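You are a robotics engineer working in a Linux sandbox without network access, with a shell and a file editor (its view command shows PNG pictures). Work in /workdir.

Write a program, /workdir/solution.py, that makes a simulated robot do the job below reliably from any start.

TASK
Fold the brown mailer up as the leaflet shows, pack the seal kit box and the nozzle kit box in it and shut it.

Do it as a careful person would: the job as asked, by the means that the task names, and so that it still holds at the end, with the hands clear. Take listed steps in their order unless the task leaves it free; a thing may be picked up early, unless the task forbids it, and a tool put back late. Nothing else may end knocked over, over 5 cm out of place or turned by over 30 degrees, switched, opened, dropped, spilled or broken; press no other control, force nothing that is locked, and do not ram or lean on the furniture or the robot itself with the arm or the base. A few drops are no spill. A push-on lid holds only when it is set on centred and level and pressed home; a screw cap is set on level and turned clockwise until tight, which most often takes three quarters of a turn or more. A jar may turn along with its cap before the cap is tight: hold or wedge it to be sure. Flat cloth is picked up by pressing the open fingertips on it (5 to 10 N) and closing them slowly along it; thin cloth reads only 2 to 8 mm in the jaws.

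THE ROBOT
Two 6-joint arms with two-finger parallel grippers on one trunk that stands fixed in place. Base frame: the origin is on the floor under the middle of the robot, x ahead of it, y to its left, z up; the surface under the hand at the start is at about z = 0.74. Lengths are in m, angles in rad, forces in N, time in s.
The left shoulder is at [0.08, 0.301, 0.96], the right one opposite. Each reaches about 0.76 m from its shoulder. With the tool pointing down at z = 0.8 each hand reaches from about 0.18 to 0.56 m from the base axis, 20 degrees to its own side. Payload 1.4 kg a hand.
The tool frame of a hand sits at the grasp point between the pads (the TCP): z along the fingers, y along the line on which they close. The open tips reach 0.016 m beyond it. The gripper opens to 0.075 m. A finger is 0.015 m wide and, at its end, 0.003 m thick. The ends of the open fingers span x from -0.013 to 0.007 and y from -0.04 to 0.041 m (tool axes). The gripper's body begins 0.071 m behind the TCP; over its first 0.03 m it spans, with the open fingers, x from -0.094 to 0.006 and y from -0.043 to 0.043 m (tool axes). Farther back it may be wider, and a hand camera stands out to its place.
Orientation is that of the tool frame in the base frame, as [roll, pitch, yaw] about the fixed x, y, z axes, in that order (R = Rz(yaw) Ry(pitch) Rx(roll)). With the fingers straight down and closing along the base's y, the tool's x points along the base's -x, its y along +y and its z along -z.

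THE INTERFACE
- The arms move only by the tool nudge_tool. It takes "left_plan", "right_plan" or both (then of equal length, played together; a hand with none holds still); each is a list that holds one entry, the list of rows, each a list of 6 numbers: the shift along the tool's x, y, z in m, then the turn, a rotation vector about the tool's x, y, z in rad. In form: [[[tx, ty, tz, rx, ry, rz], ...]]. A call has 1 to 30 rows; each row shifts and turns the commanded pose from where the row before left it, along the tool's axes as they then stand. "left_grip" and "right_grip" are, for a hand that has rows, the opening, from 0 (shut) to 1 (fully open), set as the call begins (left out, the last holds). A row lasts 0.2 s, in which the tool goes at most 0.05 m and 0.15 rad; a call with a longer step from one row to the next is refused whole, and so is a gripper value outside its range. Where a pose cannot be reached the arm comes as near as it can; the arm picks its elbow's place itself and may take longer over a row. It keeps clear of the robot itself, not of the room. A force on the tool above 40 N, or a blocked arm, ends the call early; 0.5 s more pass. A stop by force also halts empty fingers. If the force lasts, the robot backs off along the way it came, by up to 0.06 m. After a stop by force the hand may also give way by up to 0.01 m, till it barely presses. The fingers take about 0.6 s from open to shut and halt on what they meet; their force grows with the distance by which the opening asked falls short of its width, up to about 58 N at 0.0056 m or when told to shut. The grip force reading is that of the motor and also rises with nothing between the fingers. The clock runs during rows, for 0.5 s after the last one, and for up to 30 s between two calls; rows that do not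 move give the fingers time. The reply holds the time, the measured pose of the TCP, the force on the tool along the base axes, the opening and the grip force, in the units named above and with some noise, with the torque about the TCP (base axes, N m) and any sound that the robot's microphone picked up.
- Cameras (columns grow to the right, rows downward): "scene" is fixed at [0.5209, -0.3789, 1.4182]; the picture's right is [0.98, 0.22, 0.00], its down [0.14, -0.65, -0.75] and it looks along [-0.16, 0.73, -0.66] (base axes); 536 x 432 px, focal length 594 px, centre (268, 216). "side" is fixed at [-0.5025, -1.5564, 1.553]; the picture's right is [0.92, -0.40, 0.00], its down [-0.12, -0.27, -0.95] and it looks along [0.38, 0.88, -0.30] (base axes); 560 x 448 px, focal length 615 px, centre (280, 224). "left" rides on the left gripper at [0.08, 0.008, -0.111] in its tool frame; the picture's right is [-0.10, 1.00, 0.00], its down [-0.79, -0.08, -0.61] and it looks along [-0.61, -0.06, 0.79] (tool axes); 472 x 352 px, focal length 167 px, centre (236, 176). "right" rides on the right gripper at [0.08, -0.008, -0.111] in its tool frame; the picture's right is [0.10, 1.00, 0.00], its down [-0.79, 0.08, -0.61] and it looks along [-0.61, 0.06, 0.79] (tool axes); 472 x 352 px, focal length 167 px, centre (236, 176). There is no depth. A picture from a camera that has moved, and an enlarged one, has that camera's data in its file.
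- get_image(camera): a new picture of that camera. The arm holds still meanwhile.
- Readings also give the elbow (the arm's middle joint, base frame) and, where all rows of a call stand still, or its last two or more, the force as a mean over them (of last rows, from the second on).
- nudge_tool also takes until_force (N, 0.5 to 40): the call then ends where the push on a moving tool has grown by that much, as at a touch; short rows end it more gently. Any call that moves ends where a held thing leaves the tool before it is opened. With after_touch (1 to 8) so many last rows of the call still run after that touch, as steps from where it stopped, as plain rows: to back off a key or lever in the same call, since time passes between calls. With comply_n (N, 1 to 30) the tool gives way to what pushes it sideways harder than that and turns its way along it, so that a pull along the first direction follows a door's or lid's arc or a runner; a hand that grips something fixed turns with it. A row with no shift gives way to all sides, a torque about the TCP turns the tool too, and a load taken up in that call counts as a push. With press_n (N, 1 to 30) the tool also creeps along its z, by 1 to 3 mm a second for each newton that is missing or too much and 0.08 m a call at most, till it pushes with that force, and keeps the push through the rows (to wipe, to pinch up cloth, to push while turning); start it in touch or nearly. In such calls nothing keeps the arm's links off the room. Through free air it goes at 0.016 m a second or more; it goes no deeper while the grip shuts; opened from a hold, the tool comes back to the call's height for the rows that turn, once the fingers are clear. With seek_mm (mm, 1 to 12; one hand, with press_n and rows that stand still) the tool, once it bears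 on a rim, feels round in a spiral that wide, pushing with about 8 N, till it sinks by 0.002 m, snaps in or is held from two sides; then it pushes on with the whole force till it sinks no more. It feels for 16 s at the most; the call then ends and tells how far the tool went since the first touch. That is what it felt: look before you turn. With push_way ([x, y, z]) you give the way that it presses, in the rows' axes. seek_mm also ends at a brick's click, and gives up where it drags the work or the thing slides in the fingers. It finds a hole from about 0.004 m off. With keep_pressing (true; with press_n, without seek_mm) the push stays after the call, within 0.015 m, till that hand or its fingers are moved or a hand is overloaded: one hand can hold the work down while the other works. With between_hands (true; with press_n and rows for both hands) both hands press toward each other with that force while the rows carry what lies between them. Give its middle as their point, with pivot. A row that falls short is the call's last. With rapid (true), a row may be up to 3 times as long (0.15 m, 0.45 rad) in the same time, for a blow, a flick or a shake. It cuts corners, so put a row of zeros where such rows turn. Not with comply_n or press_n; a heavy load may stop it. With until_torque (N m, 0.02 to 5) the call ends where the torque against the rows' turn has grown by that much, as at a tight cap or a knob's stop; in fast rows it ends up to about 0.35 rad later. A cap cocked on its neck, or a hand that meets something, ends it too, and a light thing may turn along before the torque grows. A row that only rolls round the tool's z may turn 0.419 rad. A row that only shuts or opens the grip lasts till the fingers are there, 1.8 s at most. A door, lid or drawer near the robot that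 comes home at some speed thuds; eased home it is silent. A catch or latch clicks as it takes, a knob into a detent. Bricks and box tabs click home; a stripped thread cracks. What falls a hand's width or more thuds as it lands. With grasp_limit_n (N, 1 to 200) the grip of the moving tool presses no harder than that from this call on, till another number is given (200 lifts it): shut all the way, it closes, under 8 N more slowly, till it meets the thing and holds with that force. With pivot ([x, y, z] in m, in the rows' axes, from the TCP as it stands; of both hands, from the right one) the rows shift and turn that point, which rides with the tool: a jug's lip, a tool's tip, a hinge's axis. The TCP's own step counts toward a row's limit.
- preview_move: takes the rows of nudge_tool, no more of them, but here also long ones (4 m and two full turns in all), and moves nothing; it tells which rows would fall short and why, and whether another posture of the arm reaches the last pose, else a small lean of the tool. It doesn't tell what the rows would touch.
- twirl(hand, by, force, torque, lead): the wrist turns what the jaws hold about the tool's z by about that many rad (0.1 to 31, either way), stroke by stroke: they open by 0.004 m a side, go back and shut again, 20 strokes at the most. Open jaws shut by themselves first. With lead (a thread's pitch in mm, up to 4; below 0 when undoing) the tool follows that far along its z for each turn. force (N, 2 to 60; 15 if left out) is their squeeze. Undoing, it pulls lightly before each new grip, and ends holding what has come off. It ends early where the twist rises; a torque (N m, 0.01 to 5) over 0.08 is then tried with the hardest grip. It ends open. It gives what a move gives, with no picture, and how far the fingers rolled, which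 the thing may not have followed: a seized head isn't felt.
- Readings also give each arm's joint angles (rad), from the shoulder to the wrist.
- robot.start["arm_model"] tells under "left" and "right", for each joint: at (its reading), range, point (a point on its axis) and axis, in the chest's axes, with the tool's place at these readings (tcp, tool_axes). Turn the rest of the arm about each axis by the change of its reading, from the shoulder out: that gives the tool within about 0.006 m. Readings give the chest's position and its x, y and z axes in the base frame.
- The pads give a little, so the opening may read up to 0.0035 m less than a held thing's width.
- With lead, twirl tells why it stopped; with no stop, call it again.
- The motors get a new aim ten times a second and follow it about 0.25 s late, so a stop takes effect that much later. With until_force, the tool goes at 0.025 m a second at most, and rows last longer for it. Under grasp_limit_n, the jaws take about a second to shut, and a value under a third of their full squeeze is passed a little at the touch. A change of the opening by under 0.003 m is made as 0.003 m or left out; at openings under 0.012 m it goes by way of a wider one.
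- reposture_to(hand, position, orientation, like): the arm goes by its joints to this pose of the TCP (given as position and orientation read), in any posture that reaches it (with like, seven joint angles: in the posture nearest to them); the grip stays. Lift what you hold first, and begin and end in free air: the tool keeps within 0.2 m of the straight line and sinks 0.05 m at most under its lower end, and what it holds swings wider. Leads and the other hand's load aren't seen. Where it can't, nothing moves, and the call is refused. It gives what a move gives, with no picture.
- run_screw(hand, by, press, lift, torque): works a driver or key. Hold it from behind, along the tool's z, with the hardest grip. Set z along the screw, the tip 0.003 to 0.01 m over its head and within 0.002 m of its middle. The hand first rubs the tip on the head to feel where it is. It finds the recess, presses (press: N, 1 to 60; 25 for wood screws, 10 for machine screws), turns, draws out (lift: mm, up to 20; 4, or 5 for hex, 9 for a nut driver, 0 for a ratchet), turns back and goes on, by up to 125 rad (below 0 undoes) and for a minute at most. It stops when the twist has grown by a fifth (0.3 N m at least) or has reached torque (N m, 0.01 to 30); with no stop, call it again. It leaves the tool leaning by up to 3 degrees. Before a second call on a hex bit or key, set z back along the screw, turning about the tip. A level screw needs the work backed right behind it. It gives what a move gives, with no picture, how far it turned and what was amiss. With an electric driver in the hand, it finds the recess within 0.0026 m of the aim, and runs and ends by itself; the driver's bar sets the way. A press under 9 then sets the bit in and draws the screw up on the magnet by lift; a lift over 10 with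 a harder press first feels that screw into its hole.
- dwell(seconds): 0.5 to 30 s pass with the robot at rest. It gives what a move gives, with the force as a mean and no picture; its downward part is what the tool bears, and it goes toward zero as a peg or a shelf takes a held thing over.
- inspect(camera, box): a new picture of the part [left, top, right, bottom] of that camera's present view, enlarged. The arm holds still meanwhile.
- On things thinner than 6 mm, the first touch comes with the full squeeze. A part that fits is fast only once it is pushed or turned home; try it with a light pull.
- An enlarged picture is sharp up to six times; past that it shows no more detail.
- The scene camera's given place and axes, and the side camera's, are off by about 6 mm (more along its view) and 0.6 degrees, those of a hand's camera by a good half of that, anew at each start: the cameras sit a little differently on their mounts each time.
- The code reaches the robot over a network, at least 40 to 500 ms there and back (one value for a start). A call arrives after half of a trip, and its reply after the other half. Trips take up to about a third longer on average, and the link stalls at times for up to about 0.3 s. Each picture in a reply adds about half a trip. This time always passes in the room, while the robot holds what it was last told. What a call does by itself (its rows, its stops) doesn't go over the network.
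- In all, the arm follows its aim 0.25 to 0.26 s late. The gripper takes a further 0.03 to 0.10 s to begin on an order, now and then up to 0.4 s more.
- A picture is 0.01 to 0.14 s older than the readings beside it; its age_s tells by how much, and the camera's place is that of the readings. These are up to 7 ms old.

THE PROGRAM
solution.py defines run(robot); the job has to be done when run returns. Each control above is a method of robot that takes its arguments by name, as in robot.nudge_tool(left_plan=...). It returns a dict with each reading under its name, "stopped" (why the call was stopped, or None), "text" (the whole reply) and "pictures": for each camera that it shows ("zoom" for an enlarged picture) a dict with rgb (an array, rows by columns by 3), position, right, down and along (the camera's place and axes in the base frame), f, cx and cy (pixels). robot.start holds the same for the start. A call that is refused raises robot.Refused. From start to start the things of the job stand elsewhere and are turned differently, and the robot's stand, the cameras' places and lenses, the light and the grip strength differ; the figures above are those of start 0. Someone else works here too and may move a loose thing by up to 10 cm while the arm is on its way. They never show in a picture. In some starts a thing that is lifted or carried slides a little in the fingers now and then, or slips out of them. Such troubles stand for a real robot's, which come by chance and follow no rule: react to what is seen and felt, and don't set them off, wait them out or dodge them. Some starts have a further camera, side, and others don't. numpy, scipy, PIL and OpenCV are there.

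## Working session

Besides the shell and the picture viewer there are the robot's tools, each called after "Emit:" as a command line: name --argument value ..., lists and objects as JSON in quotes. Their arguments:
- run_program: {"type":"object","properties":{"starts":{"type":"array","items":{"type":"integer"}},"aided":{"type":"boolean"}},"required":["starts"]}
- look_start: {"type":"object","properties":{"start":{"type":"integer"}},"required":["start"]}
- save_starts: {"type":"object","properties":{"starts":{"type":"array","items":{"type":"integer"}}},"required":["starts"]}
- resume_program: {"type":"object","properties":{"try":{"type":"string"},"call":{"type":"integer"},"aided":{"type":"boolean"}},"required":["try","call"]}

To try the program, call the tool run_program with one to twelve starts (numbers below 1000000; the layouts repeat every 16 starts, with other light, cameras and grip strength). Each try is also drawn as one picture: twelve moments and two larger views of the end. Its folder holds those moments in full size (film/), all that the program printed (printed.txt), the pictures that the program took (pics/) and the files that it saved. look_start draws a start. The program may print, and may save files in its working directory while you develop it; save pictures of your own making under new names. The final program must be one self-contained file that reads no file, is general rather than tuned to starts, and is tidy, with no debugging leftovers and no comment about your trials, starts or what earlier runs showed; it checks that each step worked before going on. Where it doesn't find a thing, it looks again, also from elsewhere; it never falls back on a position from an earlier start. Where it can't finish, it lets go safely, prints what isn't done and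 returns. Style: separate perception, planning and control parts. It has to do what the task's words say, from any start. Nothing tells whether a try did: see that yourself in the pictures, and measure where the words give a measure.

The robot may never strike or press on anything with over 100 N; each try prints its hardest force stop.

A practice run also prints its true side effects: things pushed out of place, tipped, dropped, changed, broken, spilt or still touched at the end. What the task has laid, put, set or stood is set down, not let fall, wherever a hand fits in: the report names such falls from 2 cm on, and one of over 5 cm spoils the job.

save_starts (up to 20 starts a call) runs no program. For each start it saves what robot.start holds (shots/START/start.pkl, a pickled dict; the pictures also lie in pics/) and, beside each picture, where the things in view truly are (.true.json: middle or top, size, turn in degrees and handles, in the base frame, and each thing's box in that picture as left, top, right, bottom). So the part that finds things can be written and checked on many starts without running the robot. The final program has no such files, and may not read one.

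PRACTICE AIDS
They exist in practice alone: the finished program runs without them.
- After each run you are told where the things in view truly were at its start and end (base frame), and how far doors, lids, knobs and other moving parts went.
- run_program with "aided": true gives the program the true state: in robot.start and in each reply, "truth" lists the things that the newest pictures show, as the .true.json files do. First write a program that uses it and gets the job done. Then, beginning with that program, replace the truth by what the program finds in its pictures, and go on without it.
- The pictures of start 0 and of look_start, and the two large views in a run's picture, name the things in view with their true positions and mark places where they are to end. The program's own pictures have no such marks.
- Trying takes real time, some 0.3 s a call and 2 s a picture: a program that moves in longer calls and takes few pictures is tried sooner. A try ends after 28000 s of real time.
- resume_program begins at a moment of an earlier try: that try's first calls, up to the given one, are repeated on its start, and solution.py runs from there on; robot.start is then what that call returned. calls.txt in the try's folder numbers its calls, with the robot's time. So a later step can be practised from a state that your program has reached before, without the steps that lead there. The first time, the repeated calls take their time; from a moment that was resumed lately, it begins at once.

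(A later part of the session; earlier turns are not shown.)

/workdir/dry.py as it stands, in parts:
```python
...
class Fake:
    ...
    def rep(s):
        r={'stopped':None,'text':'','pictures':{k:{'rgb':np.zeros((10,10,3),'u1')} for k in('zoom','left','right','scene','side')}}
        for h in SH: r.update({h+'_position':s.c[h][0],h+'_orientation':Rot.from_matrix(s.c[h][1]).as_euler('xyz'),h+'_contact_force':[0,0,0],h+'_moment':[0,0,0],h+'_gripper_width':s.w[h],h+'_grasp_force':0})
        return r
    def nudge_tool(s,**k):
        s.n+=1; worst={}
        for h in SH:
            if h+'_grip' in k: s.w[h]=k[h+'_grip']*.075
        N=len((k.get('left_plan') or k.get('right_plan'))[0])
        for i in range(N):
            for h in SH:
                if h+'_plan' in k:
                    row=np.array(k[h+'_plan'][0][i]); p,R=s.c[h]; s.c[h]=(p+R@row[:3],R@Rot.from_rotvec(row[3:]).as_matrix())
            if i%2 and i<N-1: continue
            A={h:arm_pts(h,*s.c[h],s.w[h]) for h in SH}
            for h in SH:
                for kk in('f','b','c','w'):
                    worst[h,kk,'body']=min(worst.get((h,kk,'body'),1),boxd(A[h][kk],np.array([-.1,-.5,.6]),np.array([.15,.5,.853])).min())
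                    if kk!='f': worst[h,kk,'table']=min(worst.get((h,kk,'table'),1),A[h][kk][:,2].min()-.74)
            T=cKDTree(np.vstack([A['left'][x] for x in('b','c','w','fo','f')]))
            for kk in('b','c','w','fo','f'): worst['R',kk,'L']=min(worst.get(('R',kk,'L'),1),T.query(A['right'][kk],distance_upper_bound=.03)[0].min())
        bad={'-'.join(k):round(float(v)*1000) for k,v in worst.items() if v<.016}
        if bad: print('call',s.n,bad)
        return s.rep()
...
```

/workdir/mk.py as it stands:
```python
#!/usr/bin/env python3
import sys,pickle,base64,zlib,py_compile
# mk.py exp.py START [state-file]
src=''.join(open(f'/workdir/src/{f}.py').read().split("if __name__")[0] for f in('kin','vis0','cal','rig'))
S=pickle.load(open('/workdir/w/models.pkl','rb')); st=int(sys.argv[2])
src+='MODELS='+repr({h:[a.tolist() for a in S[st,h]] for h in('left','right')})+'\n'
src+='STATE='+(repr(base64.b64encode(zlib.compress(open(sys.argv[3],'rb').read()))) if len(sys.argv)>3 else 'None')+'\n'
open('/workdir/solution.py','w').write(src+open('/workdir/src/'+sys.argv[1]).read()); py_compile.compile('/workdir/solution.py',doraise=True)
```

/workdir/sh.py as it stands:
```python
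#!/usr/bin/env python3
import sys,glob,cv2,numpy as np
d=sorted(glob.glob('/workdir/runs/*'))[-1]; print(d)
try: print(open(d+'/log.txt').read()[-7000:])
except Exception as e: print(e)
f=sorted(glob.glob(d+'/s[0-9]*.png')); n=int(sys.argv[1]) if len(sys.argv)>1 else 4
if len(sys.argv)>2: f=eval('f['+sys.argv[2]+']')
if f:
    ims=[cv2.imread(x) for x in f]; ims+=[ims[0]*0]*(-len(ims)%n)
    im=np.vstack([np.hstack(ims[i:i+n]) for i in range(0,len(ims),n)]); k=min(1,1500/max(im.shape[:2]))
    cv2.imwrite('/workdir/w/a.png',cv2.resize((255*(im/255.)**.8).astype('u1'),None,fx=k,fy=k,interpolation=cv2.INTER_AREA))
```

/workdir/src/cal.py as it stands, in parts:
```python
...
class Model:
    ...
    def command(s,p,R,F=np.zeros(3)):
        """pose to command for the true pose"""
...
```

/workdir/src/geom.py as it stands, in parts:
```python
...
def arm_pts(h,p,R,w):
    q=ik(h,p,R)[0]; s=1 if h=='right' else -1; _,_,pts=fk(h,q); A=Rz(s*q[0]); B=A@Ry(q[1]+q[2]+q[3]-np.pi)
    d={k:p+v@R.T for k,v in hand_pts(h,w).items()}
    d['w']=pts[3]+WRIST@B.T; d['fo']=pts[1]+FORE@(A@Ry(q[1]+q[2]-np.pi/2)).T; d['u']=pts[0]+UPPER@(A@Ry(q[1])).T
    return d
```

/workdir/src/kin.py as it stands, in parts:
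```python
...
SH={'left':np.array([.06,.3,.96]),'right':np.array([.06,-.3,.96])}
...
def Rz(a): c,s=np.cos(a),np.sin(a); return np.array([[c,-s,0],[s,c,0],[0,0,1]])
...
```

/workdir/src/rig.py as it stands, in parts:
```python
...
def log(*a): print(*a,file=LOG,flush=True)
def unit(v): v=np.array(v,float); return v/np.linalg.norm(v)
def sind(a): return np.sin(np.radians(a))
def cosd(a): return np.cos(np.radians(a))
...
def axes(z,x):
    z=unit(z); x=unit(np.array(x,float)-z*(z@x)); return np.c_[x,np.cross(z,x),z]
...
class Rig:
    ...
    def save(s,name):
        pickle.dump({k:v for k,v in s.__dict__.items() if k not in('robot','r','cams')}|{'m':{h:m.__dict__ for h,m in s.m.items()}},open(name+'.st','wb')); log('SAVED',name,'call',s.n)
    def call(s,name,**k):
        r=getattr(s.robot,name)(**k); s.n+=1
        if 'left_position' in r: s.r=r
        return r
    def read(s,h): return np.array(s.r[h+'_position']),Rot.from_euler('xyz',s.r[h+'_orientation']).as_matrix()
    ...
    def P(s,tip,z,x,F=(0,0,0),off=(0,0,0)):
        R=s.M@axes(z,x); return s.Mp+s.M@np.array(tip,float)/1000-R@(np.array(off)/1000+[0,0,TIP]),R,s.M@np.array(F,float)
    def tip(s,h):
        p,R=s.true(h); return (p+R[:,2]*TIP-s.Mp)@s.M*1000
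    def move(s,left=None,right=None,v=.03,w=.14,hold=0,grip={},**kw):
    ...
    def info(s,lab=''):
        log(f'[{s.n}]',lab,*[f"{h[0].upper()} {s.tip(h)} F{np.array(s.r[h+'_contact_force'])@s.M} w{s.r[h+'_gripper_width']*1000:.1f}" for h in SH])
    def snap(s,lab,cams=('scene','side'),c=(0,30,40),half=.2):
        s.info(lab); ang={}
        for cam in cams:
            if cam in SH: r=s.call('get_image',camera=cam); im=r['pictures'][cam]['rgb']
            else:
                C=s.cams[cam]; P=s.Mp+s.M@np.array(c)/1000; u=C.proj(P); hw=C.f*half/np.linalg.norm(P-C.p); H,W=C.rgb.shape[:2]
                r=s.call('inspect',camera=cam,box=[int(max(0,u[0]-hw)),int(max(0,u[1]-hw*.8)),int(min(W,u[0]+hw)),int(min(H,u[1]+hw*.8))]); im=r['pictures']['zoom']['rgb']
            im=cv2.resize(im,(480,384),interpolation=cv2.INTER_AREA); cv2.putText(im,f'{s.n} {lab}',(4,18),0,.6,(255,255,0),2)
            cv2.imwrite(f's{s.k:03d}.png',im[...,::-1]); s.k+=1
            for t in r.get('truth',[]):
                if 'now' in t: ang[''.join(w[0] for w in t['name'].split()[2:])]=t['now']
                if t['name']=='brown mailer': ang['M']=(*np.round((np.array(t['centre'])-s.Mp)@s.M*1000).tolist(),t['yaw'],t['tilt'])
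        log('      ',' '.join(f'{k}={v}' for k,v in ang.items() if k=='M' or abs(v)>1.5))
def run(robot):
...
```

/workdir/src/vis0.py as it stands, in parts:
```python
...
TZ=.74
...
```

```bash
cd /workdir
cat >> src/rig.py <<'EOF'
def boxd(P,lo,hi):
    d=np.maximum(lo-P,P-hi); return np.linalg.norm(np.maximum(d,0),axis=1)+np.minimum(d.max(1),0)
def cloud(h,pose,w):
    A=arm_pts(h,pose[0],pose[1],w); return np.vstack([A[k][::3] for k in('f','b','c','w','fo')])
def holder(g,h,spots,path,w=.06,ow=0.,extra=None):
    """best two-tip press pose clear of the other arm's path"""
    o='left' if h=='right' else 'right'
    C=np.vstack([cloud(o,p,ow) for p in path]+([extra] if extra is not None else [])); T=cKDTree(C); best=(-9,)
    for sp in spots:
        for az in range(0,360,20):
            for lean in(-25,0,15,30):
                X=np.array([cosd(az),sind(az),0]); Z=-X*sind(lean)+[0,0,-cosd(lean)]
                p=g.P((*sp,3+6*abs(sind(lean))),Z,X); m=g.m[h].command(*p[:2])[2]
                if m<.12: continue
                c=cloud(h,p,w); d=min(T.query(c,distance_upper_bound=.08)[0].min(),.06,boxd(c,np.array([-.1,-.5,.6]),np.array([.15,.5,.853])).min())+min(m,.4)*.02-abs(lean)*1e-4
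                if d>best[0]: best=(d,sp,az,lean,Z,X)
    log('holder',best[:4]); _,sp,_,lean,Z,X=best
    return lambda z=0,F=0: g.P((*sp,3+6*abs(sind(lean))+z),Z,X,(0,0,-F))
def hold(g,h,H,F=15,w=.8,z=100):
    g.move(**{h:[H(z),H(12)]},grip={h:w}); g.move(**{h:[H(0)]},v=.005); g.move(**{h:[H(0,F)]},hold=1)
def seen(g):
    r=g.call('get_image',camera='side')
    for t in r['truth']:
        if t['name']=='brown mailer': g.M=Rz(np.radians(t['yaw'])); g.Mp=np.r_[t['centre'][:2],TZ]
EOF
sed -i "s/('kin','vis0','cal','rig')/('kin','vis0','cal','geom','rig')/" mk.py
sed -i "s/            if i%2 and i<N-1: continue/            if i%3 and i<N-1: continue/; s/if v<.016}/if v<(.02 if k[0]=='R' else .012)}/; s/r={'stopped':None,/r={'truth':[],'stopped':None,/" dry.py
cat > src/x7.py <<'EOF'
def main(g,P):
    X=(1,0,0); x0=35; lean=10; L=63.1
    def Z(a): return (0,sind(a),-cosd(a))
    c=(x0,-80,20)
    def S(l): g.snap(l,('side',),c=c,half=.09)
    def E(th,N,gap=0,Fz=0):
        u=np.array([0,-cosd(th),sind(th)])
        return P(np.array([x0,-51.5-2.3-gap,0])+u*L-[0,sind(th)*1.5,0],Z(lean),X,-u*N+[0,0,Fz])
    def A(th,r=52): return P((x0,-51.5-r*cosd(th)-4*sind(th),1.5+r*sind(th)-3*cosd(th)),Z(lean),X)
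    H=holder(g,'left',[(0,85),(-30,85),(-30,30),(0,130)],[E(0,0),A(90),A(140)])
    g.move(right=[P((x0,-120,120),Z(lean),X)],grip={'right':0})
    hold(g,'left',H); g.save('held')
    g.move(right=[P((x0,-121,12),Z(lean),X)])
    g.move(right=[E(0,0,3,-2.5)],v=.004,hold=1); S('down')
    g.move(right=[E(0,2,0,-1.5),E(0,5,0,-.5)],v=.002,hold=2); S('push')
    t0=0
    for th in (10,25,45,60):
        g.move(right=[E(t,np.interp(t,[30,60],[5,2])) for t in np.linspace(t0,th,4)[1:]],v=.004,hold=1); S(f'th{th}'); t0=th
    g.move(right=[A(t) for t in range(70,146,15)],v=.008,hold=1); S('140')
    g.call('dwell',seconds=10)
    g.move(right=[A(t) for t in range(130,60,-15)],v=.015,hold=1); S('rel'); g.save('front')
EOF
./mk.py x7.py 9 && time ./dry.py 9; grep holder /tmp/log.txt
```

```text
call 4 {'left-b-table': 10, 'left-c-table': 11}
call 5 {'left-b-table': 10, 'left-c-table': 11}
call 6 {'left-b-table': 10, 'left-c-table': 11}
call 8 {'left-b-table': 10, 'left-c-table': 11}
call 10 {'left-b-table': 10, 'left-c-table': 11}
call 12 {'left-b-table': 10, 'left-c-table': 11}
call 14 {'left-b-table': 10, 'left-c-table': 11}
call 16 {'left-b-table': 10, 'left-c-table': 11}
call 18 {'left-b-table': 10, 'left-c-table': 11, 'R-w-L': 16}
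call 21 {'left-b-table': 10, 'left-c-table': 11}
 dry done
holder (np.float64(0.023221034045698134), (-30, 85), 180, 30)
real	0m1.531s
user	0m1.477s
sys	0m0.104s
```

```bash
cd /workdir; sed -i 's/\[(0,85),(-30,85),(-30,30),(0,130)\]/[(-45,85)]/' src/x7.py; sed -i "s/if v<(.02 if k\[0\]=='R' else .012)}/if v<(.02 if k[0]=='R' else .012 if k[2]=='body' else .003)}/" dry.py; ./mk.py x7.py 9 && ./dry.py 9; grep holder /tmp/log.txt
```

```text
call 18 {'R-w-L': 13}
call 21 {'R-w-L': 18}
 dry done
holder (np.float64(0.0285348440778096), (-45, 85), 200, 30)
```

Emit:
run_program --starts '[9]' --aided true

```text
start 9: the program ran to its end; ended at 26 s after 20 calls; force stops 0; side effects: spares mailer back is still touched; picture: runs/020_start9/film.png
truly, at the start (base frame, m): brown mailer middle [0.389, -0.088, 0.741], turned -99.0 degrees; seal kit box middle [0.572, 0.161, 0.75], turned -174.0 degrees; brown mailer inside top [0.393, -0.089, 0.743], turned -99.0 degrees; nozzle kit box middle [0.255, -0.316, 0.75], turned -52.0 degrees; brown mailer right wall top middle [0.365, -0.241, 0.741], turned to -0.0 degrees (shut 90.0, open 0.0); brown mailer right inner wall middle [0.36, -0.275, 0.741], turned to -0.0 degrees (shut 90.0, open 0.0); brown mailer right front ear middle [0.292, -0.182, 0.741], turned to -0.0 degrees (shut 90.0, open 0.0); brown mailer right outer wall middle [0.371, -0.207, 0.741], turned to -0.0 degrees (shut 90.0, open 0.0); brown mailer right back ear middle [0.453, -0.207, 0.741], turned to 0.0 degrees (shut 90.0, open 0.0); brown mailer front wall middle [0.308, -0.075, 0.741], turned to 0.0 degrees (shut 90.0, open 0.0); inlet valve middle [0.182, -0.37, 0.753], turned -135.0 degrees; inlet valve middle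 [0.224, -0.412, 0.753], turned -110.0 degrees; brown mailer back wall middle [0.471, -0.101, 0.741], turned to -0.0 degrees (shut 90.0, open 0.0); inlet valve middle [0.267, -0.455, 0.753], turned -85.0 degrees; brown mailer right lid wing middle [0.536, -0.213, 0.741], turned to 0.0 degrees (shut 90.0, open 0.0); brown mailer left front ear middle [0.325, 0.031, 0.741], turned to -0.0 degrees (shut 90.0, open 0.0)
truly, at the end (base frame, m): brown mailer middle [0.39, -0.088, 0.742], turned -99.0 degrees; seal kit box middle [0.572, 0.161, 0.75], turned -174.0 degrees; brown mailer inside top [0.394, -0.089, 0.743], turned -99.0 degrees; nozzle kit box middle [0.255, -0.316, 0.75], turned -52.0 degrees; brown mailer left back ear middle [0.487, 0.005, 0.742], turned to 0.1 degrees (shut 90.0, open 0.0); brown mailer back wall middle [0.472, -0.101, 0.741], turned to 0.0 degrees (shut 90.0, open 0.0); brown mailer front wall middle [0.308, -0.076, 0.742], turned to 1.2 degrees (shut 90.0, open 0.0); brown mailer left lid wing middle [0.567, -0.015, 0.742], turned to 0.1 degrees (shut 90.0, open 0.0); brown mailer lid middle [0.552, -0.113, 0.741], turned to 0.0 degrees (shut 90.0, open 0.0); brown mailer right front ear middle [0.293, -0.182, 0.742], turned to -0.0 degrees (shut 90.0, open 0.0); brown mailer left outer wall middle [0.408, 0.03, 0.742], turned to 0.3 degrees (shut 90.0, open 0.0); brown mailer right outer wall middle [0.371, -0.207, 0.742], turned to 0.0 degrees (shut 90.0, open 0.0); brown mailer left wall top middle [0.413, 0.065, 0.742], turned to -0.0 degrees (shut 90.0, open 0.0); brown mailer right wall top middle [0.366, -0.241, 0.742], turned to -0.0 degrees (shut 90.0, open 0.0); brown mailer left inner wall middle [0.418, 0.098, 0.742],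 turned to -0.0 degrees (shut 90.0, open 0.0); brown mailer left front ear middle [0.325, 0.03, 0.742], turned to -0.0 degrees (shut 90.0, open 0.0)
truly, parts that move: brown mailer right wall top turns from 90 (shut) to 0 (open) degrees: -0 at the start, -0 to -0 on the way, -0 at the end; brown mailer right inner wall turns from 90 (shut) to 0 (open) degrees: -0 at the start, -0 to -0 on the way, -0 at the end; brown mailer right front ear turns from 90 (shut) to 0 (open) degrees: -0 at the start, -0 to -0 on the way, -0 at the end; brown mailer right outer wall turns from 90 (shut) to 0 (open) degrees: -0 at the start, -0 to 0.1 on the way, 0 at the end; brown mailer right back ear turns from 90 (shut) to 0 (open) degrees: 0 at the start, 0 to 0 on the way, 0 at the end; brown mailer front wall turns from 90 (shut) to 0 (open) degrees: 0 at the start, 0 to 1.2 on the way, 1.2 at the end; brown mailer back wall turns from 90 (shut) to 0 (open) degrees: -0 at the start, -0 to 2.1 on the way, 0 at the end; brown mailer right lid wing turns from 90 (shut) to 0 (open) degrees: 0 at the start, 0 to 0 on the way, 0 at the end
```

```bash
cd /workdir; ./sh.py 4
```

```text
/workdir/runs/020_start9
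holder (np.float64(0.0285348440778096), (-45, 85), 200, 30)
SAVED held call 4
[6] down L [-49.7  81.2   1.6] F[ 0.8  0.3 14.2] w59.8 R [  36.3 -121.8   -0.5] F[0.7 0.  1.5] w0.0
       M=(0.0, 0.0, 2.0, -99.0, 0)
[8] push L [-49.7  81.4   1.5] F[ 1.   1.2 13.8] w59.8 R [  33.6 -113.4    0.7] F[ 1.5 -5.9 -0.2] w0.0
       M=(-0.0, 1.0, 2.0, -99.0, 0)
[10] th10 L [-49.7  81.4   1.6] F[-0.   1.3 14.5] w59.8 R [  33.5 -113.1    7.7] F[ 0.6 -4.6 -1.3] w0.0
       M=(-0.0, 1.0, 3.0, -99.0, 2) bw=2.1
[12] th25 L [-49.7  81.4   1.6] F[-0.4  0.6 14.7] w60.0 R [ 25.3 -93.6  28.1] F[ 0.  -0.3 -0.6] w0.0
       M=(-0.0, 1.0, 2.0, -99.0, 0)
[14] th45 L [-49.7  81.4   1.6] F[ 0.9  0.  14.6] w60.0 R [ 32.3 -89.1  41.9] F[-0.4 -0.2 -1.3] w0.0
       M=(-0.0, 1.0, 2.0, -99.0, 0)
[16] th60 L [-49.7  81.3   1.6] F[-0.6  0.4 15.2] w60.0 R [ 35.3 -83.7  51.4] F[ 0.  -0.2 -0.3] w0.0
       M=(-0.0, 1.0, 2.0, -99.0, 0)
   ! ['right hand out of reach, approached as far as the arm can: row 7 (row 7: the arm would meet the other arm; short by 0.006 m and 0.0 rad)']
ABORT short
[18] abort L [-49.7  81.3   1.6] F[-0.5  0.4 15.6] w60.0 R [ 35.3 -44.3  54. ] F[ 1.3 -1.3  0.2] w0.0
       M=(-0.0, 1.0, 2.0, -99.0, 0)
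```

View /workdir/w/a.png

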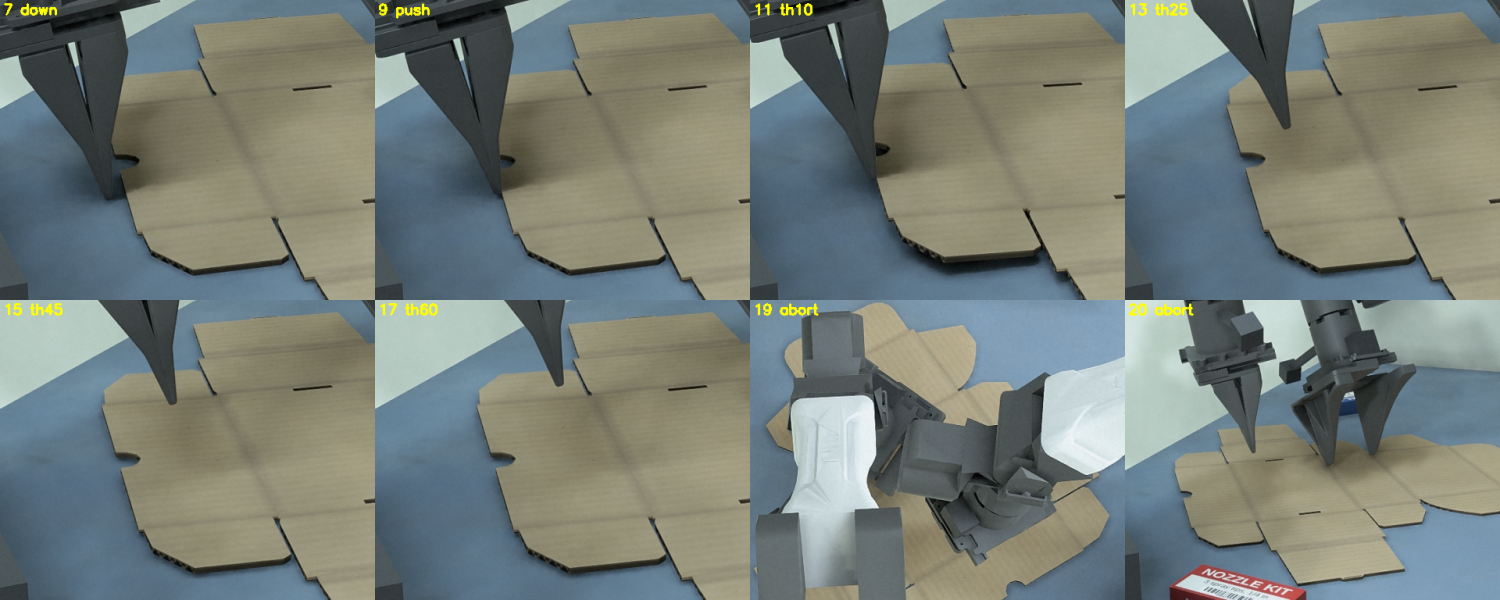

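```bash
cd /workdir; cat >> src/rig.py <<'EOF'
def rot(axis,deg): return Rot.from_rotvec(np.radians(deg)*unit(axis)).as_matrix()
def lift(g,h,edge,out,L,ang,pitch=0,flip=1,F=14,N=5,wait=6,lab='lift',gap=5):
    """one-hand pinch: edge point (x,y), outward direction, flap length"""
    o=np.r_[unit(out),0]; ax=np.cross(o,[0,0,1]); e=np.r_[edge,3.]
    def H(s,z,a,w,F=0):
        X0=ax*flip; Rp=rot(np.cross([0,0,1],X0),pitch); Ra=rot(ax,a)
        Z=Ra@Rp@[0,0,-1]; X=Ra@Rp@X0; R=axes(Z,X); sg=-np.sign(R[:,1]@o)
        return g.P(e-o*s+[0,0,z],Z,X,(0,0,-F),off=(6*np.sign(pitch),sg*w/2,0))
    s0=75-gap; s1=L+(s0-L)*.5
    g.move(**{h:[H(s0,90,-2,75),H(s0,10,-2.3,75)]},grip={h:1},grasp_limit_n=200)
    g.move(**{h:[H(s0,0,-2.3,75)]},v=.005); g.move(**{h:[H(s0,0,-2.3,75,F)]})
    g.move(**{h:[H(s1,0,-2.3,s1,F)]},hold=7,grip={h:0},grasp_limit_n=N); g.info('pinched')
    g.move(**{h:[H(s1,0,a,s1-(s1-L)*a/70-a/15,F) for a in np.linspace(0,ang,5)[1:]]},w=.07,hold=1)
    g.snap(lab,('side',),c=e-o*L*.4+[0,0,20],half=.09)
    if wait: g.call('dwell',seconds=wait)
    g.move(**{h:[H(s1,0,ang,75,F/2)]},hold=2,grip={h:1},grasp_limit_n=200)
    g.move(**{h:[H(s1+10,25,ang*.8,75),H(s1,110,0,75)]}); g.snap('rel',('side',),c=e-o*L*.4+[0,0,20],half=.12)
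EOF
cat > src/x7.py <<'EOF'
def main(g,P):
    lift(g,'right',(96,111.6),(0,1),60,50,pitch=0,flip=1,gap=4); seen(g); g.save('back')
    g.move(right=[P((200,0,150),(0,0,-1),(0,-1,0))])
    lift(g,'left',(-40,-114.6),(0,-1),63,40,pitch=25,flip=1); seen(g); g.save('front')
    lift(g,'left',(-218,25),(-1,0),66,40,pitch=15,flip=-1); seen(g); g.save('left')
EOF
./mk.py x7.py 9 && ./dry.py 9
```

```text
UNREACHABLE left 3 [ 0.7  1.6  0.3  1.6  1.  -1.1]
ABORT reach
 dry done
```

```bash
cd /workdir; python3 - <<'EOF'
s=open('/workdir/src/rig.py').read()
s=s.replace("""    s0=75-gap; s1=L+(s0-L)*.5
""","""    s0=75-gap; s1=L+(s0-L)*.5
    best=(-9,)
    for flip in ((1,-1) if flip==0 else (flip,)):
        for pitch in range(-35,36,5):
            ps=[H(s0,60,0,75),H(s0,0,0,75),H(s1,0,ang,60,F),H(s1+10,25,ang*.8,75)]
            m=min(g.m[h].command(*p)[2] for p in ps)
            if m>0:
                for p in ps:
                    A=arm_pts(h,p[0],p[1],.075); c=np.vstack([A[k] for k in 'bcw']); m=min(m,(c[:,2].min()-.745)*10,(boxd(c,np.array([-.1,-.5,.6]),np.array([.15,.5,.853])).min()-.012)*10)
            m=min(m,.15)-abs(pitch)*.002
            if m>best[0]: best=(m,flip,pitch)
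    log('lift choice',best); _,flip,pitch=best
""").replace("pitch=0,flip=1,F=14","pitch=0,flip=0,F=14").replace("H(s0,90,-2,75)","H(s0,60,-2,75)").replace("H(s1,110,0,75)","H(s1,80,0,75)")
open('/workdir/src/rig.py','w').write(s)
EOF
cat > src/x7.py <<'EOF'
def main(g,P):
    lift(g,'right',(96,111.6),(0,1),60,50,flip=-1,gap=4); seen(g); g.save('back')
    g.move(right=[P((200,0,150),(0,0,-1),(0,-1,0))])
    lift(g,'left',(-60,-114.6),(0,-1),63,35); seen(g); g.save('front')
    lift(g,'left',(-218,25),(-1,0),66,35); seen(g); g.save('left')
EOF
./mk.py x7.py 9 && ./dry.py 9; grep choice /tmp/log.txt; sed -i 's/60,50,flip=-1/60,50,flip=1/' src/x7.py;  ./mk.py x7.py 9 && ./dry.py 9; grep choice /tmp/log.txt
```

```text
call 5 {'right-b-table': -2}
 dry done
lift choice (0.13999999999999999, -1, -5)
lift choice (np.float64(0.09403955997876116), 1, 25)
lift choice (0.13, -1, 10)
 dry done
lift choice (0.15, 1, 0)
lift choice (np.float64(0.09403955997876116), 1, 25)
lift choice (0.13, -1, 10)
```

```bash
cd /workdir; sed -i 's/(96,111.6)/(100,111.4)/' src/x7.py;  ./mk.py x7.py 9 && ./dry.py 9
```

```text
 dry done
```

Emit:
run_program --starts '[9]' --aided true

```text
start 9: the program ran to its end; ended at 84 s after 34 calls; force stops 0; side effects: none; picture: runs/021_start9/film.png
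truly, at the start (base frame, m): brown mailer middle [0.389, -0.088, 0.741], turned -99.0 degrees; seal kit box middle [0.572, 0.161, 0.75], turned -174.0 degrees; brown mailer inside top [0.393, -0.089, 0.743], turned -99.0 degrees; nozzle kit box middle [0.255, -0.316, 0.75], turned -52.0 degrees; brown mailer right wall top middle [0.365, -0.241, 0.741], turned to -0.0 degrees (shut 90.0, open 0.0); brown mailer right inner wall middle [0.36, -0.275, 0.741], turned to -0.0 degrees (shut 90.0, open 0.0); brown mailer right front ear middle [0.292, -0.182, 0.741], turned to -0.0 degrees (shut 90.0, open 0.0); brown mailer right outer wall middle [0.371, -0.207, 0.741], turned to -0.0 degrees (shut 90.0, open 0.0); brown mailer right back ear middle [0.453, -0.207, 0.741], turned to 0.0 degrees (shut 90.0, open 0.0); brown mailer front wall middle [0.308, -0.075, 0.741], turned to 0.0 degrees (shut 90.0, open 0.0); inlet valve middle [0.182, -0.37, 0.753], turned -135.0 degrees; inlet valve middle [0.224, -0.412, 0.753], turned -110.0 degrees; brown mailer back wall middle [0.471, -0.101, 0.741], turned to -0.0 degrees (shut 90.0, open 0.0); inlet valve middle [0.267, -0.455, 0.753], turned -85.0 degrees; brown mailer right lid wing middle [0.536, -0.213, 0.741], turned to 0.0 degrees (shut 90.0, open 0.0); brown mailer left front ear middle [0.325, 0.031, 0.741], turned to -0.0 degrees (shut 90.0, open 0.0)
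truly, at the end (base frame, m): brown mailer middle [0.386, -0.087, 0.742], turned -98.0 degrees; seal kit box middle [0.572, 0.161, 0.75], turned -174.0 degrees; brown mailer inside top [0.39, -0.088, 0.743], turned -98.0 degrees; nozzle kit box middle [0.255, -0.316, 0.75], turned -52.0 degrees; brown mailer left inner wall middle [0.413, 0.099, 0.745], turned to 7.5 degrees (shut 90.0, open 0.0); brown mailer left wall top middle [0.408, 0.066, 0.742], turned to -0.6 degrees (shut 90.0, open 0.0); brown mailer left outer wall middle [0.403, 0.031, 0.742], turned to 0.0 degrees (shut 90.0, open 0.0); brown mailer left back ear middle [0.482, 0.007, 0.742], turned to 0.0 degrees (shut 90.0, open 0.0); brown mailer right inner wall middle [0.358, -0.274, 0.742], turned to -0.0 degrees (shut 90.0, open 0.0); brown mailer left front ear middle [0.321, 0.031, 0.745], turned to 0.0 degrees (shut 90.0, open 0.0); brown mailer right wall top middle [0.363, -0.241, 0.742], turned to 0.1 degrees (shut 90.0, open 0.0); brown mailer right outer wall middle [0.368, -0.206, 0.742], turned to -0.0 degrees (shut 90.0, open 0.0); brown mailer left lid wing middle [0.563, -0.013, 0.742], turned to 0.0 degrees (shut 90.0, open 0.0); brown mailer right back ear middle [0.45, -0.206, 0.742], turned to 1.0 degrees (shut 90.0, open 0.0); brown mailer right front ear middle [0.289, -0.182, 0.745], turned to 0.2 degrees (shut 90.0, open 0.0); brown mailer back wall middle [0.468, -0.1, 0.742], turned to -0.0 degrees (shut 90.0, open 0.0)
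truly, parts that move: brown mailer right wall top turns from 90 (shut) to 0 (open) degrees: -0 at the start, -0 to 0.1 on the way, 0.1 at the end; brown mailer right inner wall turns from 90 (shut) to 0 (open) degrees: -0 at the start, -0 to -0 on the way, -0 at the end; brown mailer right front ear turns from 90 (shut) to 0 (open) degrees: -0 at the start, -0 to 0.2 on the way, 0.2 at the end; brown mailer right outer wall turns from 90 (shut) to 0 (open) degrees: -0 at the start, -0 to 0.1 on the way, -0 at the end; brown mailer right back ear turns from 90 (shut) to 0 (open) degrees: 0 at the start, 0 to 1 on the way, 1 at the end; brown mailer front wall turns from 90 (shut) to 0 (open) degrees: 0 at the start, 0 to 7.4 on the way, 7.4 at the end; brown mailer back wall turns from 90 (shut) to 0 (open) degrees: -0 at the start, -0.1 to -0 on the way, -0 at the end; brown mailer right lid wing turns from 90 (shut) to 0 (open) degrees: 0 at the start, 0 to 0 on the way, 0 at the end
```

```bash
cd /workdir; ./sh.py 3
```

```text
/workdir/runs/021_start9
lift choice (0.15, 1, 0)
[4] pinched L [-483.5 -175.5  194.8] F[-0.2 -0.7 -0.4] w75.0 R [101.2  78.9   0.5] F[ 0.7 -0.9 13.7] w68.8
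[5] lift L [-483.5 -175.5  194.8] F[-0.8 -0.  -0.1] w75.0 R [100.3  48.1   2.7] F[0.1 2.  5.5] w0.0
       M=(1.0, 3.0, 2.0, -98.0, 0)
[9] rel L [-483.5 -175.5  194.8] F[ 0.3 -0.2  0.3] w75.0 R [100.   82.2  84.1] F[ 4.1 -6.7  0.6] w74.8
       M=(-0.0, 1.0, 2.0, -99.0, 0)
SAVED back call 11
lift choice (0.09, 1, 30)
[16] pinched L [-59.5 -85.9   2. ] F[-1.1 -1.  14.2] w64.3 R [200.3   2.7 148. ] F[0.1 1.9 0.1] w74.8
[17] lift L [-60.3 -63.4   5.6] F[-3.1 -6.3 11.4] w7.9 R [200.3   2.6 148. ] F[-0.2  1.5 -0.5] w74.8
       M=(-2.0, -6.0, 2.0, -98.0, 0) fw=7.4
[21] rel L [-55.6 -85.2  85.2] F[2.4 4.6 0.4] w74.7 R [200.6   2.6 148.1] F[-0.5  0.4 -0.6] w74.8
       M=(-2.0, -3.0, 2.0, -99.0, 0) fw=7.4
SAVED front call 23
lift choice (0.13, -1, 10)
[27] pinched L [-186.5   27.3    0.3] F[-0.6 -0.6 13. ] w66.1 R [203.1   5.9 148.1] F[-0.1  1.   0.3] w74.8
[28] lift L [-173.6   28.2   14.1] F[-0.1  1.9 10.3] w46.6 R [203.1   5.9 148.2] F[0.1 0.7 0.9] w74.8
       M=(2.0, -1.0, 2.0, -99.0, 0) liw=9.2 fw=7.4
[32] rel L [-186.7   29.9   82.2] F[1.5 4.9 0.5] w75.0 R [203.3   5.8 147.9] F[-0.   0.1  0.1] w74.8
       M=(2.0, -1.0, 2.0, -98.0, 0) liw=7.5
SAVED left call 34
```

View /workdir/w/a.png

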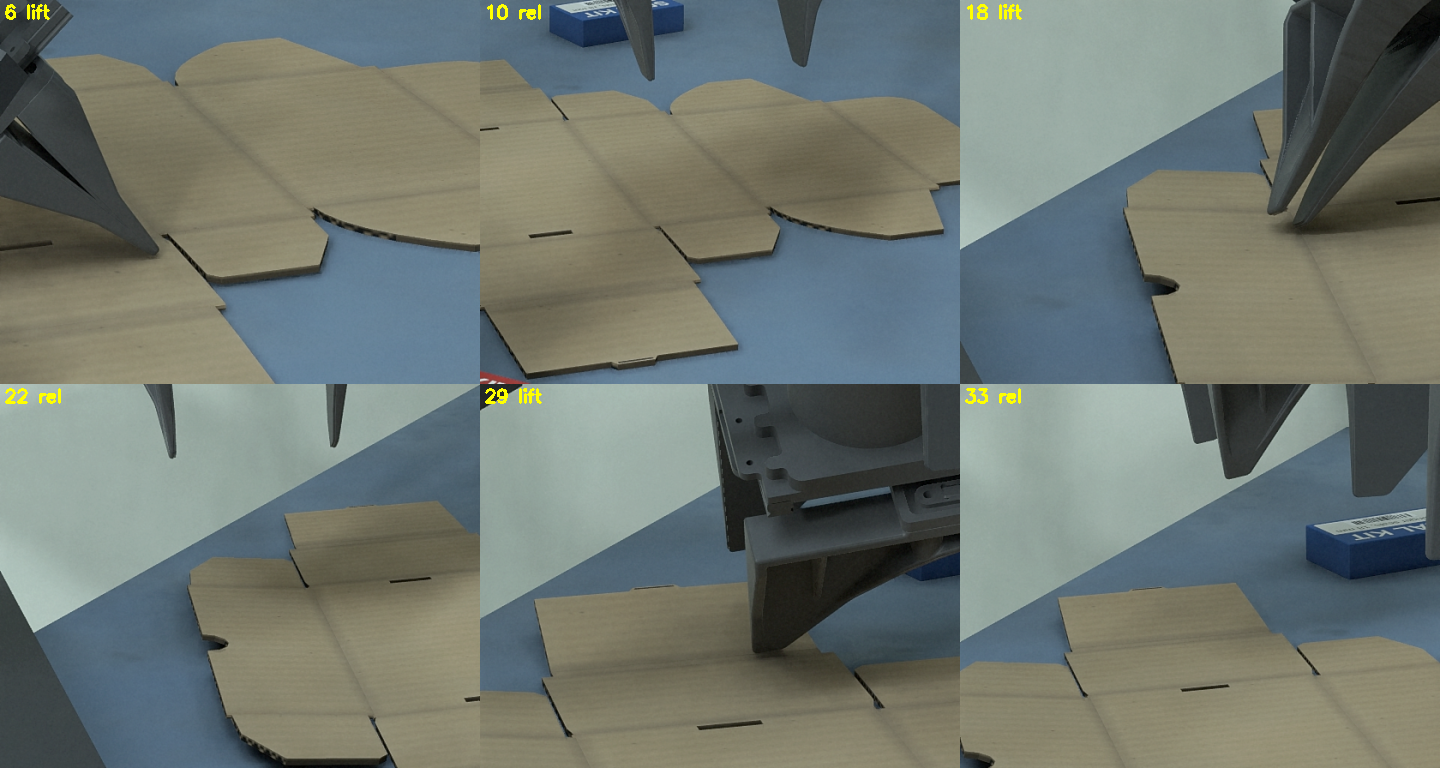

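```bash
cd /workdir; python3 - <<'EOF'
s=open('/workdir/src/rig.py').read()
s=s.replace("""    g.move(**{h:[H(s1,0,a,s1-(s1-L)*a/70-a/15,F) for a in np.linspace(0,ang,5)[1:]]},w=.07,hold=1)
""","""    if watch:
        sg=-np.sign((g.M.T@H(0,0,0,0)[1][:,1])@o)
        for a in np.linspace(0,ang,watch):
            g.move(**{h:[H(s1,0,a,s1-(s1-L)*a/70-a/15,F)]},w=.07,hold=0)
            u=236-sg*40; r=g.call('inspect',camera=h,box=[int(u-30),132,int(u+30),180]); im=cv2.resize(r['pictures']['zoom']['rgb'],(480,384))
            cv2.imwrite(f's{g.k:03d}.png',im[...,::-1]); g.k+=1; r=g.call('get_image',camera='side')
            log(f'a{a:.0f}',g.tip(h),r[h+'_gripper_width']*1000,r[h+'_grasp_force'],np.array(r[h+'_contact_force'])@g.M,{''.join(w[0] for w in t['name'].split()[2:]):t['now'] for t in r['truth'] if abs(t.get('now',0))>.5})
    else: g.move(**{h:[H(s1,0,a,s1-(s1-L)*a/70-a/15,F) for a in np.linspace(0,ang,5)[1:]]},w=.07,hold=1)
""").replace("gap=5):","gap=5,watch=0):")
open('/workdir/src/rig.py','w').write(s)
EOF
cat > src/x7.py <<'EOF'
def main(g,P):
    lift(g,'right',(100,111.4),(0,1),60,36,flip=1,gap=4,watch=7,N=9,F=22); seen(g); g.save('back')
    lift(g,'right',(218,-25),(1,0),66,36,watch=7,N=9,F=22); seen(g); g.save('left')
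EOF
./mk.py x7.py 9 && ./dry.py 9
```

```text
 dry done
```

Emit:
run_program --starts '[9]' --aided true

```text
start 9: the program crashed; ended at 15 s after 7 calls; force stops 0; side effects: spares mailer right back ear is still touched; spares mailer right side is still touched; picture: runs/022_start9/film.png
truly, at the start (base frame, m): brown mailer middle [0.389, -0.088, 0.741], turned -99.0 degrees; seal kit box middle [0.572, 0.161, 0.75], turned -174.0 degrees; brown mailer inside top [0.393, -0.089, 0.743], turned -99.0 degrees; nozzle kit box middle [0.255, -0.316, 0.75], turned -52.0 degrees; brown mailer right wall top middle [0.365, -0.241, 0.741], turned to -0.0 degrees (shut 90.0, open 0.0); brown mailer right inner wall middle [0.36, -0.275, 0.741], turned to -0.0 degrees (shut 90.0, open 0.0); brown mailer right front ear middle [0.292, -0.182, 0.741], turned to -0.0 degrees (shut 90.0, open 0.0); brown mailer right outer wall middle [0.371, -0.207, 0.741], turned to -0.0 degrees (shut 90.0, open 0.0); brown mailer right back ear middle [0.453, -0.207, 0.741], turned to 0.0 degrees (shut 90.0, open 0.0); brown mailer front wall middle [0.308, -0.075, 0.741], turned to 0.0 degrees (shut 90.0, open 0.0); inlet valve middle [0.182, -0.37, 0.753], turned -135.0 degrees; inlet valve middle [0.224, -0.412, 0.753], turned -110.0 degrees; brown mailer back wall middle [0.471, -0.101, 0.741], turned to -0.0 degrees (shut 90.0, open 0.0); inlet valve middle [0.267, -0.455, 0.753], turned -85.0 degrees; brown mailer right lid wing middle [0.536, -0.213, 0.741], turned to 0.0 degrees (shut 90.0, open 0.0); brown mailer left front ear middle [0.325, 0.031, 0.741], turned to -0.0 degrees (shut 90.0, open 0.0)
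truly, at the end (base frame, m): brown mailer middle [0.391, -0.088, 0.742], turned -99.0 degrees; seal kit box middle [0.572, 0.161, 0.75], turned -174.0 degrees; brown mailer inside top [0.395, -0.089, 0.743], turned -99.0 degrees; nozzle kit box middle [0.255, -0.316, 0.75], turned -52.0 degrees; brown mailer right back ear middle [0.455, -0.207, 0.742], turned to 0.2 degrees (shut 90.0, open 0.0); brown mailer right outer wall middle [0.373, -0.207, 0.741], turned to 0.1 degrees (shut 90.0, open 0.0); brown mailer right lid wing middle [0.538, -0.212, 0.745], turned to 0.0 degrees (shut 90.0, open 0.0); brown mailer right wall top middle [0.367, -0.242, 0.741], turned to 0.2 degrees (shut 90.0, open 0.0); brown mailer back wall middle [0.473, -0.101, 0.743], turned to 2.0 degrees (shut 90.0, open 0.0); brown mailer right inner wall middle [0.362, -0.275, 0.742], turned to 0.0 degrees (shut 90.0, open 0.0); brown mailer lid middle [0.553, -0.113, 0.746], turned to -0.0 degrees (shut 90.0, open 0.0); brown mailer right front ear middle [0.294, -0.182, 0.742], turned to 0.1 degrees (shut 90.0, open 0.0); brown mailer front wall middle [0.309, -0.076, 0.742], turned to -0.0 degrees (shut 90.0, open 0.0); brown mailer tuck flap middle [0.63, -0.125, 0.748], turned to -0.0 degrees (shut 90.0, open 0.0); brown mailer left back ear middle [0.488, 0.005, 0.743], turned to -0.0 degrees (shut 90.0, open 0.0); brown mailer left lid wing middle [0.568, -0.014, 0.746], turned to -0.0 degrees (shut 90.0, open 0.0)
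truly, parts that move: brown mailer right wall top turns from 90 (shut) to 0 (open) degrees: -0 at the start, -0 to 0.2 on the way, 0.2 at the end; brown mailer right inner wall turns from 90 (shut) to 0 (open) degrees: -0 at the start, -0 to -0 on the way, 0 at the end; brown mailer right front ear turns from 90 (shut) to 0 (open) degrees: -0 at the start, -0 to 0.1 on the way, 0.1 at the end; brown mailer right outer wall turns from 90 (shut) to 0 (open) degrees: -0 at the start, -0 to 0.1 on the way, 0.1 at the end; brown mailer right back ear turns from 90 (shut) to 0 (open) degrees: 0 at the start, 0 to 0.2 on the way, 0.2 at the end; brown mailer front wall turns from 90 (shut) to 0 (open) degrees: 0 at the start, 0 to 0 on the way, -0 at the end; brown mailer back wall turns from 90 (shut) to 0 (open) degrees: -0 at the start, -0 to 2 on the way, 2 at the end; brown mailer right lid wing turns from 90 (shut) to 0 (open) degrees: 0 at the start, 0 to 0 on the way, 0 at the end
Traceback (most recent call last):
  File "solution.py", line 239, in run
    try: main(g,g.P)
         ~~~~^^^^^^^
  File "solution.py", line 315, in main
    lift(g,'right',(100,111.4),(0,1),60,36,flip=1,gap=4,watch=7,N=9,F=22); seen(g); g.save('back')
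    ~~~~^^^^^^^^^^^^^^^^^^^^^^^^^^^^^^^^^^^^^^^^^^^^^^^^^^^^^^^^^^^^^^^^^
  File "solution.py", line 306, in lift
    log(f'a{a:.0f}',g.tip(h),r[h+'_gripper_width']*1000,r[h+'_grasp_force'],np.array(r[h+'_contact_force'])@g.M,{''.join(w[0] for w in t['name'].split()[2:]):t['now'] for t in r['truth'] if abs(t.get('now',0))>.5})
                             ~^^^^^^^^^^^^^^^^^^^^
KeyError: 'right_gripper_width'
```

```bash
cd /workdir; ./sh.py 5
```

```text
/workdir/runs/022_start9
lift choice (0.15, 1, 0)
[4] pinched L [-483.5 -175.5  194.8] F[-0.2 -0.7 -0.4] w75.0 R [101.2  78.3  -0.1] F[ 0.6 -0.9 21.6] w68.1
```

View /workdir/w/a.png

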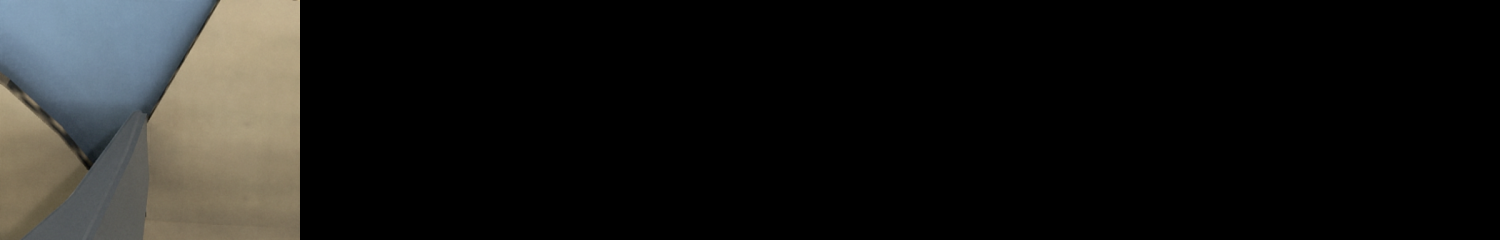

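```bash
cd /workdir; python3 - <<'EOF'
s=open('/workdir/src/rig.py').read()
a=s.index("            u=236-sg*40"); b=s.index("    else: g.move(**{h:[H(s1,0,a,s1-")
s=s[:a]+"""            g.snap(f"a{a:.0f} g{g.r[h+'_grasp_force']}",('side',),c=e-o*L*(1-cosd(a))+[0,0,L*sind(a)],half=.025)
"""+s[b:]
s=s.replace("abs(v)>1.5","abs(v)>.9").replace("for h in SH])\n    def snap","for h in SH if s.goal.get(h,0)!=0])\n    def snap")
open('/workdir/src/rig.py','w').write(s)
EOF
./mk.py x7.py 9 && ./dry.py 9
```

```text
 dry done
```

Emit:
run_program --starts '[9]' --aided true

```text
start 9: the program ran to its end; ended at 63 s after 48 calls; force stops 0; side effects: none; picture: runs/023_start9/film.png
truly, at the start (base frame, m): brown mailer middle [0.389, -0.088, 0.741], turned -99.0 degrees; seal kit box middle [0.572, 0.161, 0.75], turned -174.0 degrees; brown mailer inside top [0.393, -0.089, 0.743], turned -99.0 degrees; nozzle kit box middle [0.255, -0.316, 0.75], turned -52.0 degrees; brown mailer right wall top middle [0.365, -0.241, 0.741], turned to -0.0 degrees (shut 90.0, open 0.0); brown mailer right inner wall middle [0.36, -0.275, 0.741], turned to -0.0 degrees (shut 90.0, open 0.0); brown mailer right front ear middle [0.292, -0.182, 0.741], turned to -0.0 degrees (shut 90.0, open 0.0); brown mailer right outer wall middle [0.371, -0.207, 0.741], turned to -0.0 degrees (shut 90.0, open 0.0); brown mailer right back ear middle [0.453, -0.207, 0.741], turned to 0.0 degrees (shut 90.0, open 0.0); brown mailer front wall middle [0.308, -0.075, 0.741], turned to 0.0 degrees (shut 90.0, open 0.0); inlet valve middle [0.182, -0.37, 0.753], turned -135.0 degrees; inlet valve middle [0.224, -0.412, 0.753], turned -110.0 degrees; brown mailer back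 wall middle [0.471, -0.101, 0.741], turned to -0.0 degrees (shut 90.0, open 0.0); inlet valve middle [0.267, -0.455, 0.753], turned -85.0 degrees; brown mailer right lid wing middle [0.536, -0.213, 0.741], turned to 0.0 degrees (shut 90.0, open 0.0); brown mailer left front ear middle [0.325, 0.031, 0.741], turned to -0.0 degrees (shut 90.0, open 0.0)
truly, at the end (base frame, m): brown mailer middle [0.39, -0.086, 0.742], turned -100.0 degrees; seal kit box middle [0.572, 0.161, 0.75], turned -174.0 degrees; brown mailer inside top [0.393, -0.086, 0.743], turned -100.0 degrees; nozzle kit box middle [0.255, -0.316, 0.75], turned -52.0 degrees; brown mailer right inner wall middle [0.356, -0.27, 0.752], turned to 18.6 degrees (shut 90.0, open 0.0); brown mailer right wall top middle [0.362, -0.238, 0.742], turned to 0.8 degrees (shut 90.0, open 0.0); brown mailer right outer wall middle [0.368, -0.204, 0.742], turned to -0.0 degrees (shut 90.0, open 0.0); brown mailer right front ear middle [0.29, -0.177, 0.742], turned to 0.6 degrees (shut 90.0, open 0.0); brown mailer right back ear middle [0.45, -0.206, 0.749], turned to -0.7 degrees (shut 90.0, open 0.0); inlet valve middle [0.224, -0.412, 0.753], turned -110.0 degrees; inlet valve middle [0.182, -0.37, 0.753], turned -135.0 degrees; inlet valve middle [0.267, -0.455, 0.753], turned -85.0 degrees; brown mailer right lid wing middle [0.53, -0.213, 0.77], turned to 0.0 degrees (shut 90.0, open 0.0); brown mailer front wall middle [0.308, -0.071, 0.742], turned to 0.1 degrees (shut 90.0, open 0.0); brown mailer back wall middle [0.47, -0.1, 0.75], turned to 14.8 degrees (shut 90.0, open 0.0); brown mailer lid middle [0.548, -0.114, 0.77], turned to -0.9 degrees (shut 90.0, open 0.0)
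truly, parts that move: brown mailer right wall top turns from 90 (shut) to 0 (open) degrees: -0 at the start, -0 to 13.2 on the way, 0.8 at the end; brown mailer right inner wall turns from 90 (shut) to 0 (open) degrees: -0 at the start, -0 to 39.5 on the way, 18.6 at the end; brown mailer right front ear turns from 90 (shut) to 0 (open) degrees: -0 at the start, -0 to 0.6 on the way, 0.6 at the end; brown mailer right outer wall turns from 90 (shut) to 0 (open) degrees: -0 at the start, -0.2 to 0.6 on the way, -0 at the end; brown mailer right back ear turns from 90 (shut) to 0 (open) degrees: 0 at the start, -0.8 to 12.8 on the way, -0.7 at the end; brown mailer front wall turns from 90 (shut) to 0 (open) degrees: 0 at the start, 0 to 0.1 on the way, 0.1 at the end; brown mailer back wall turns from 90 (shut) to 0 (open) degrees: -0 at the start, -0 to 41 on the way, 14.8 at the end; brown mailer right lid wing turns from 90 (shut) to 0 (open) degrees: 0 at the start, 0 to 0 on the way, 0 at the end
```

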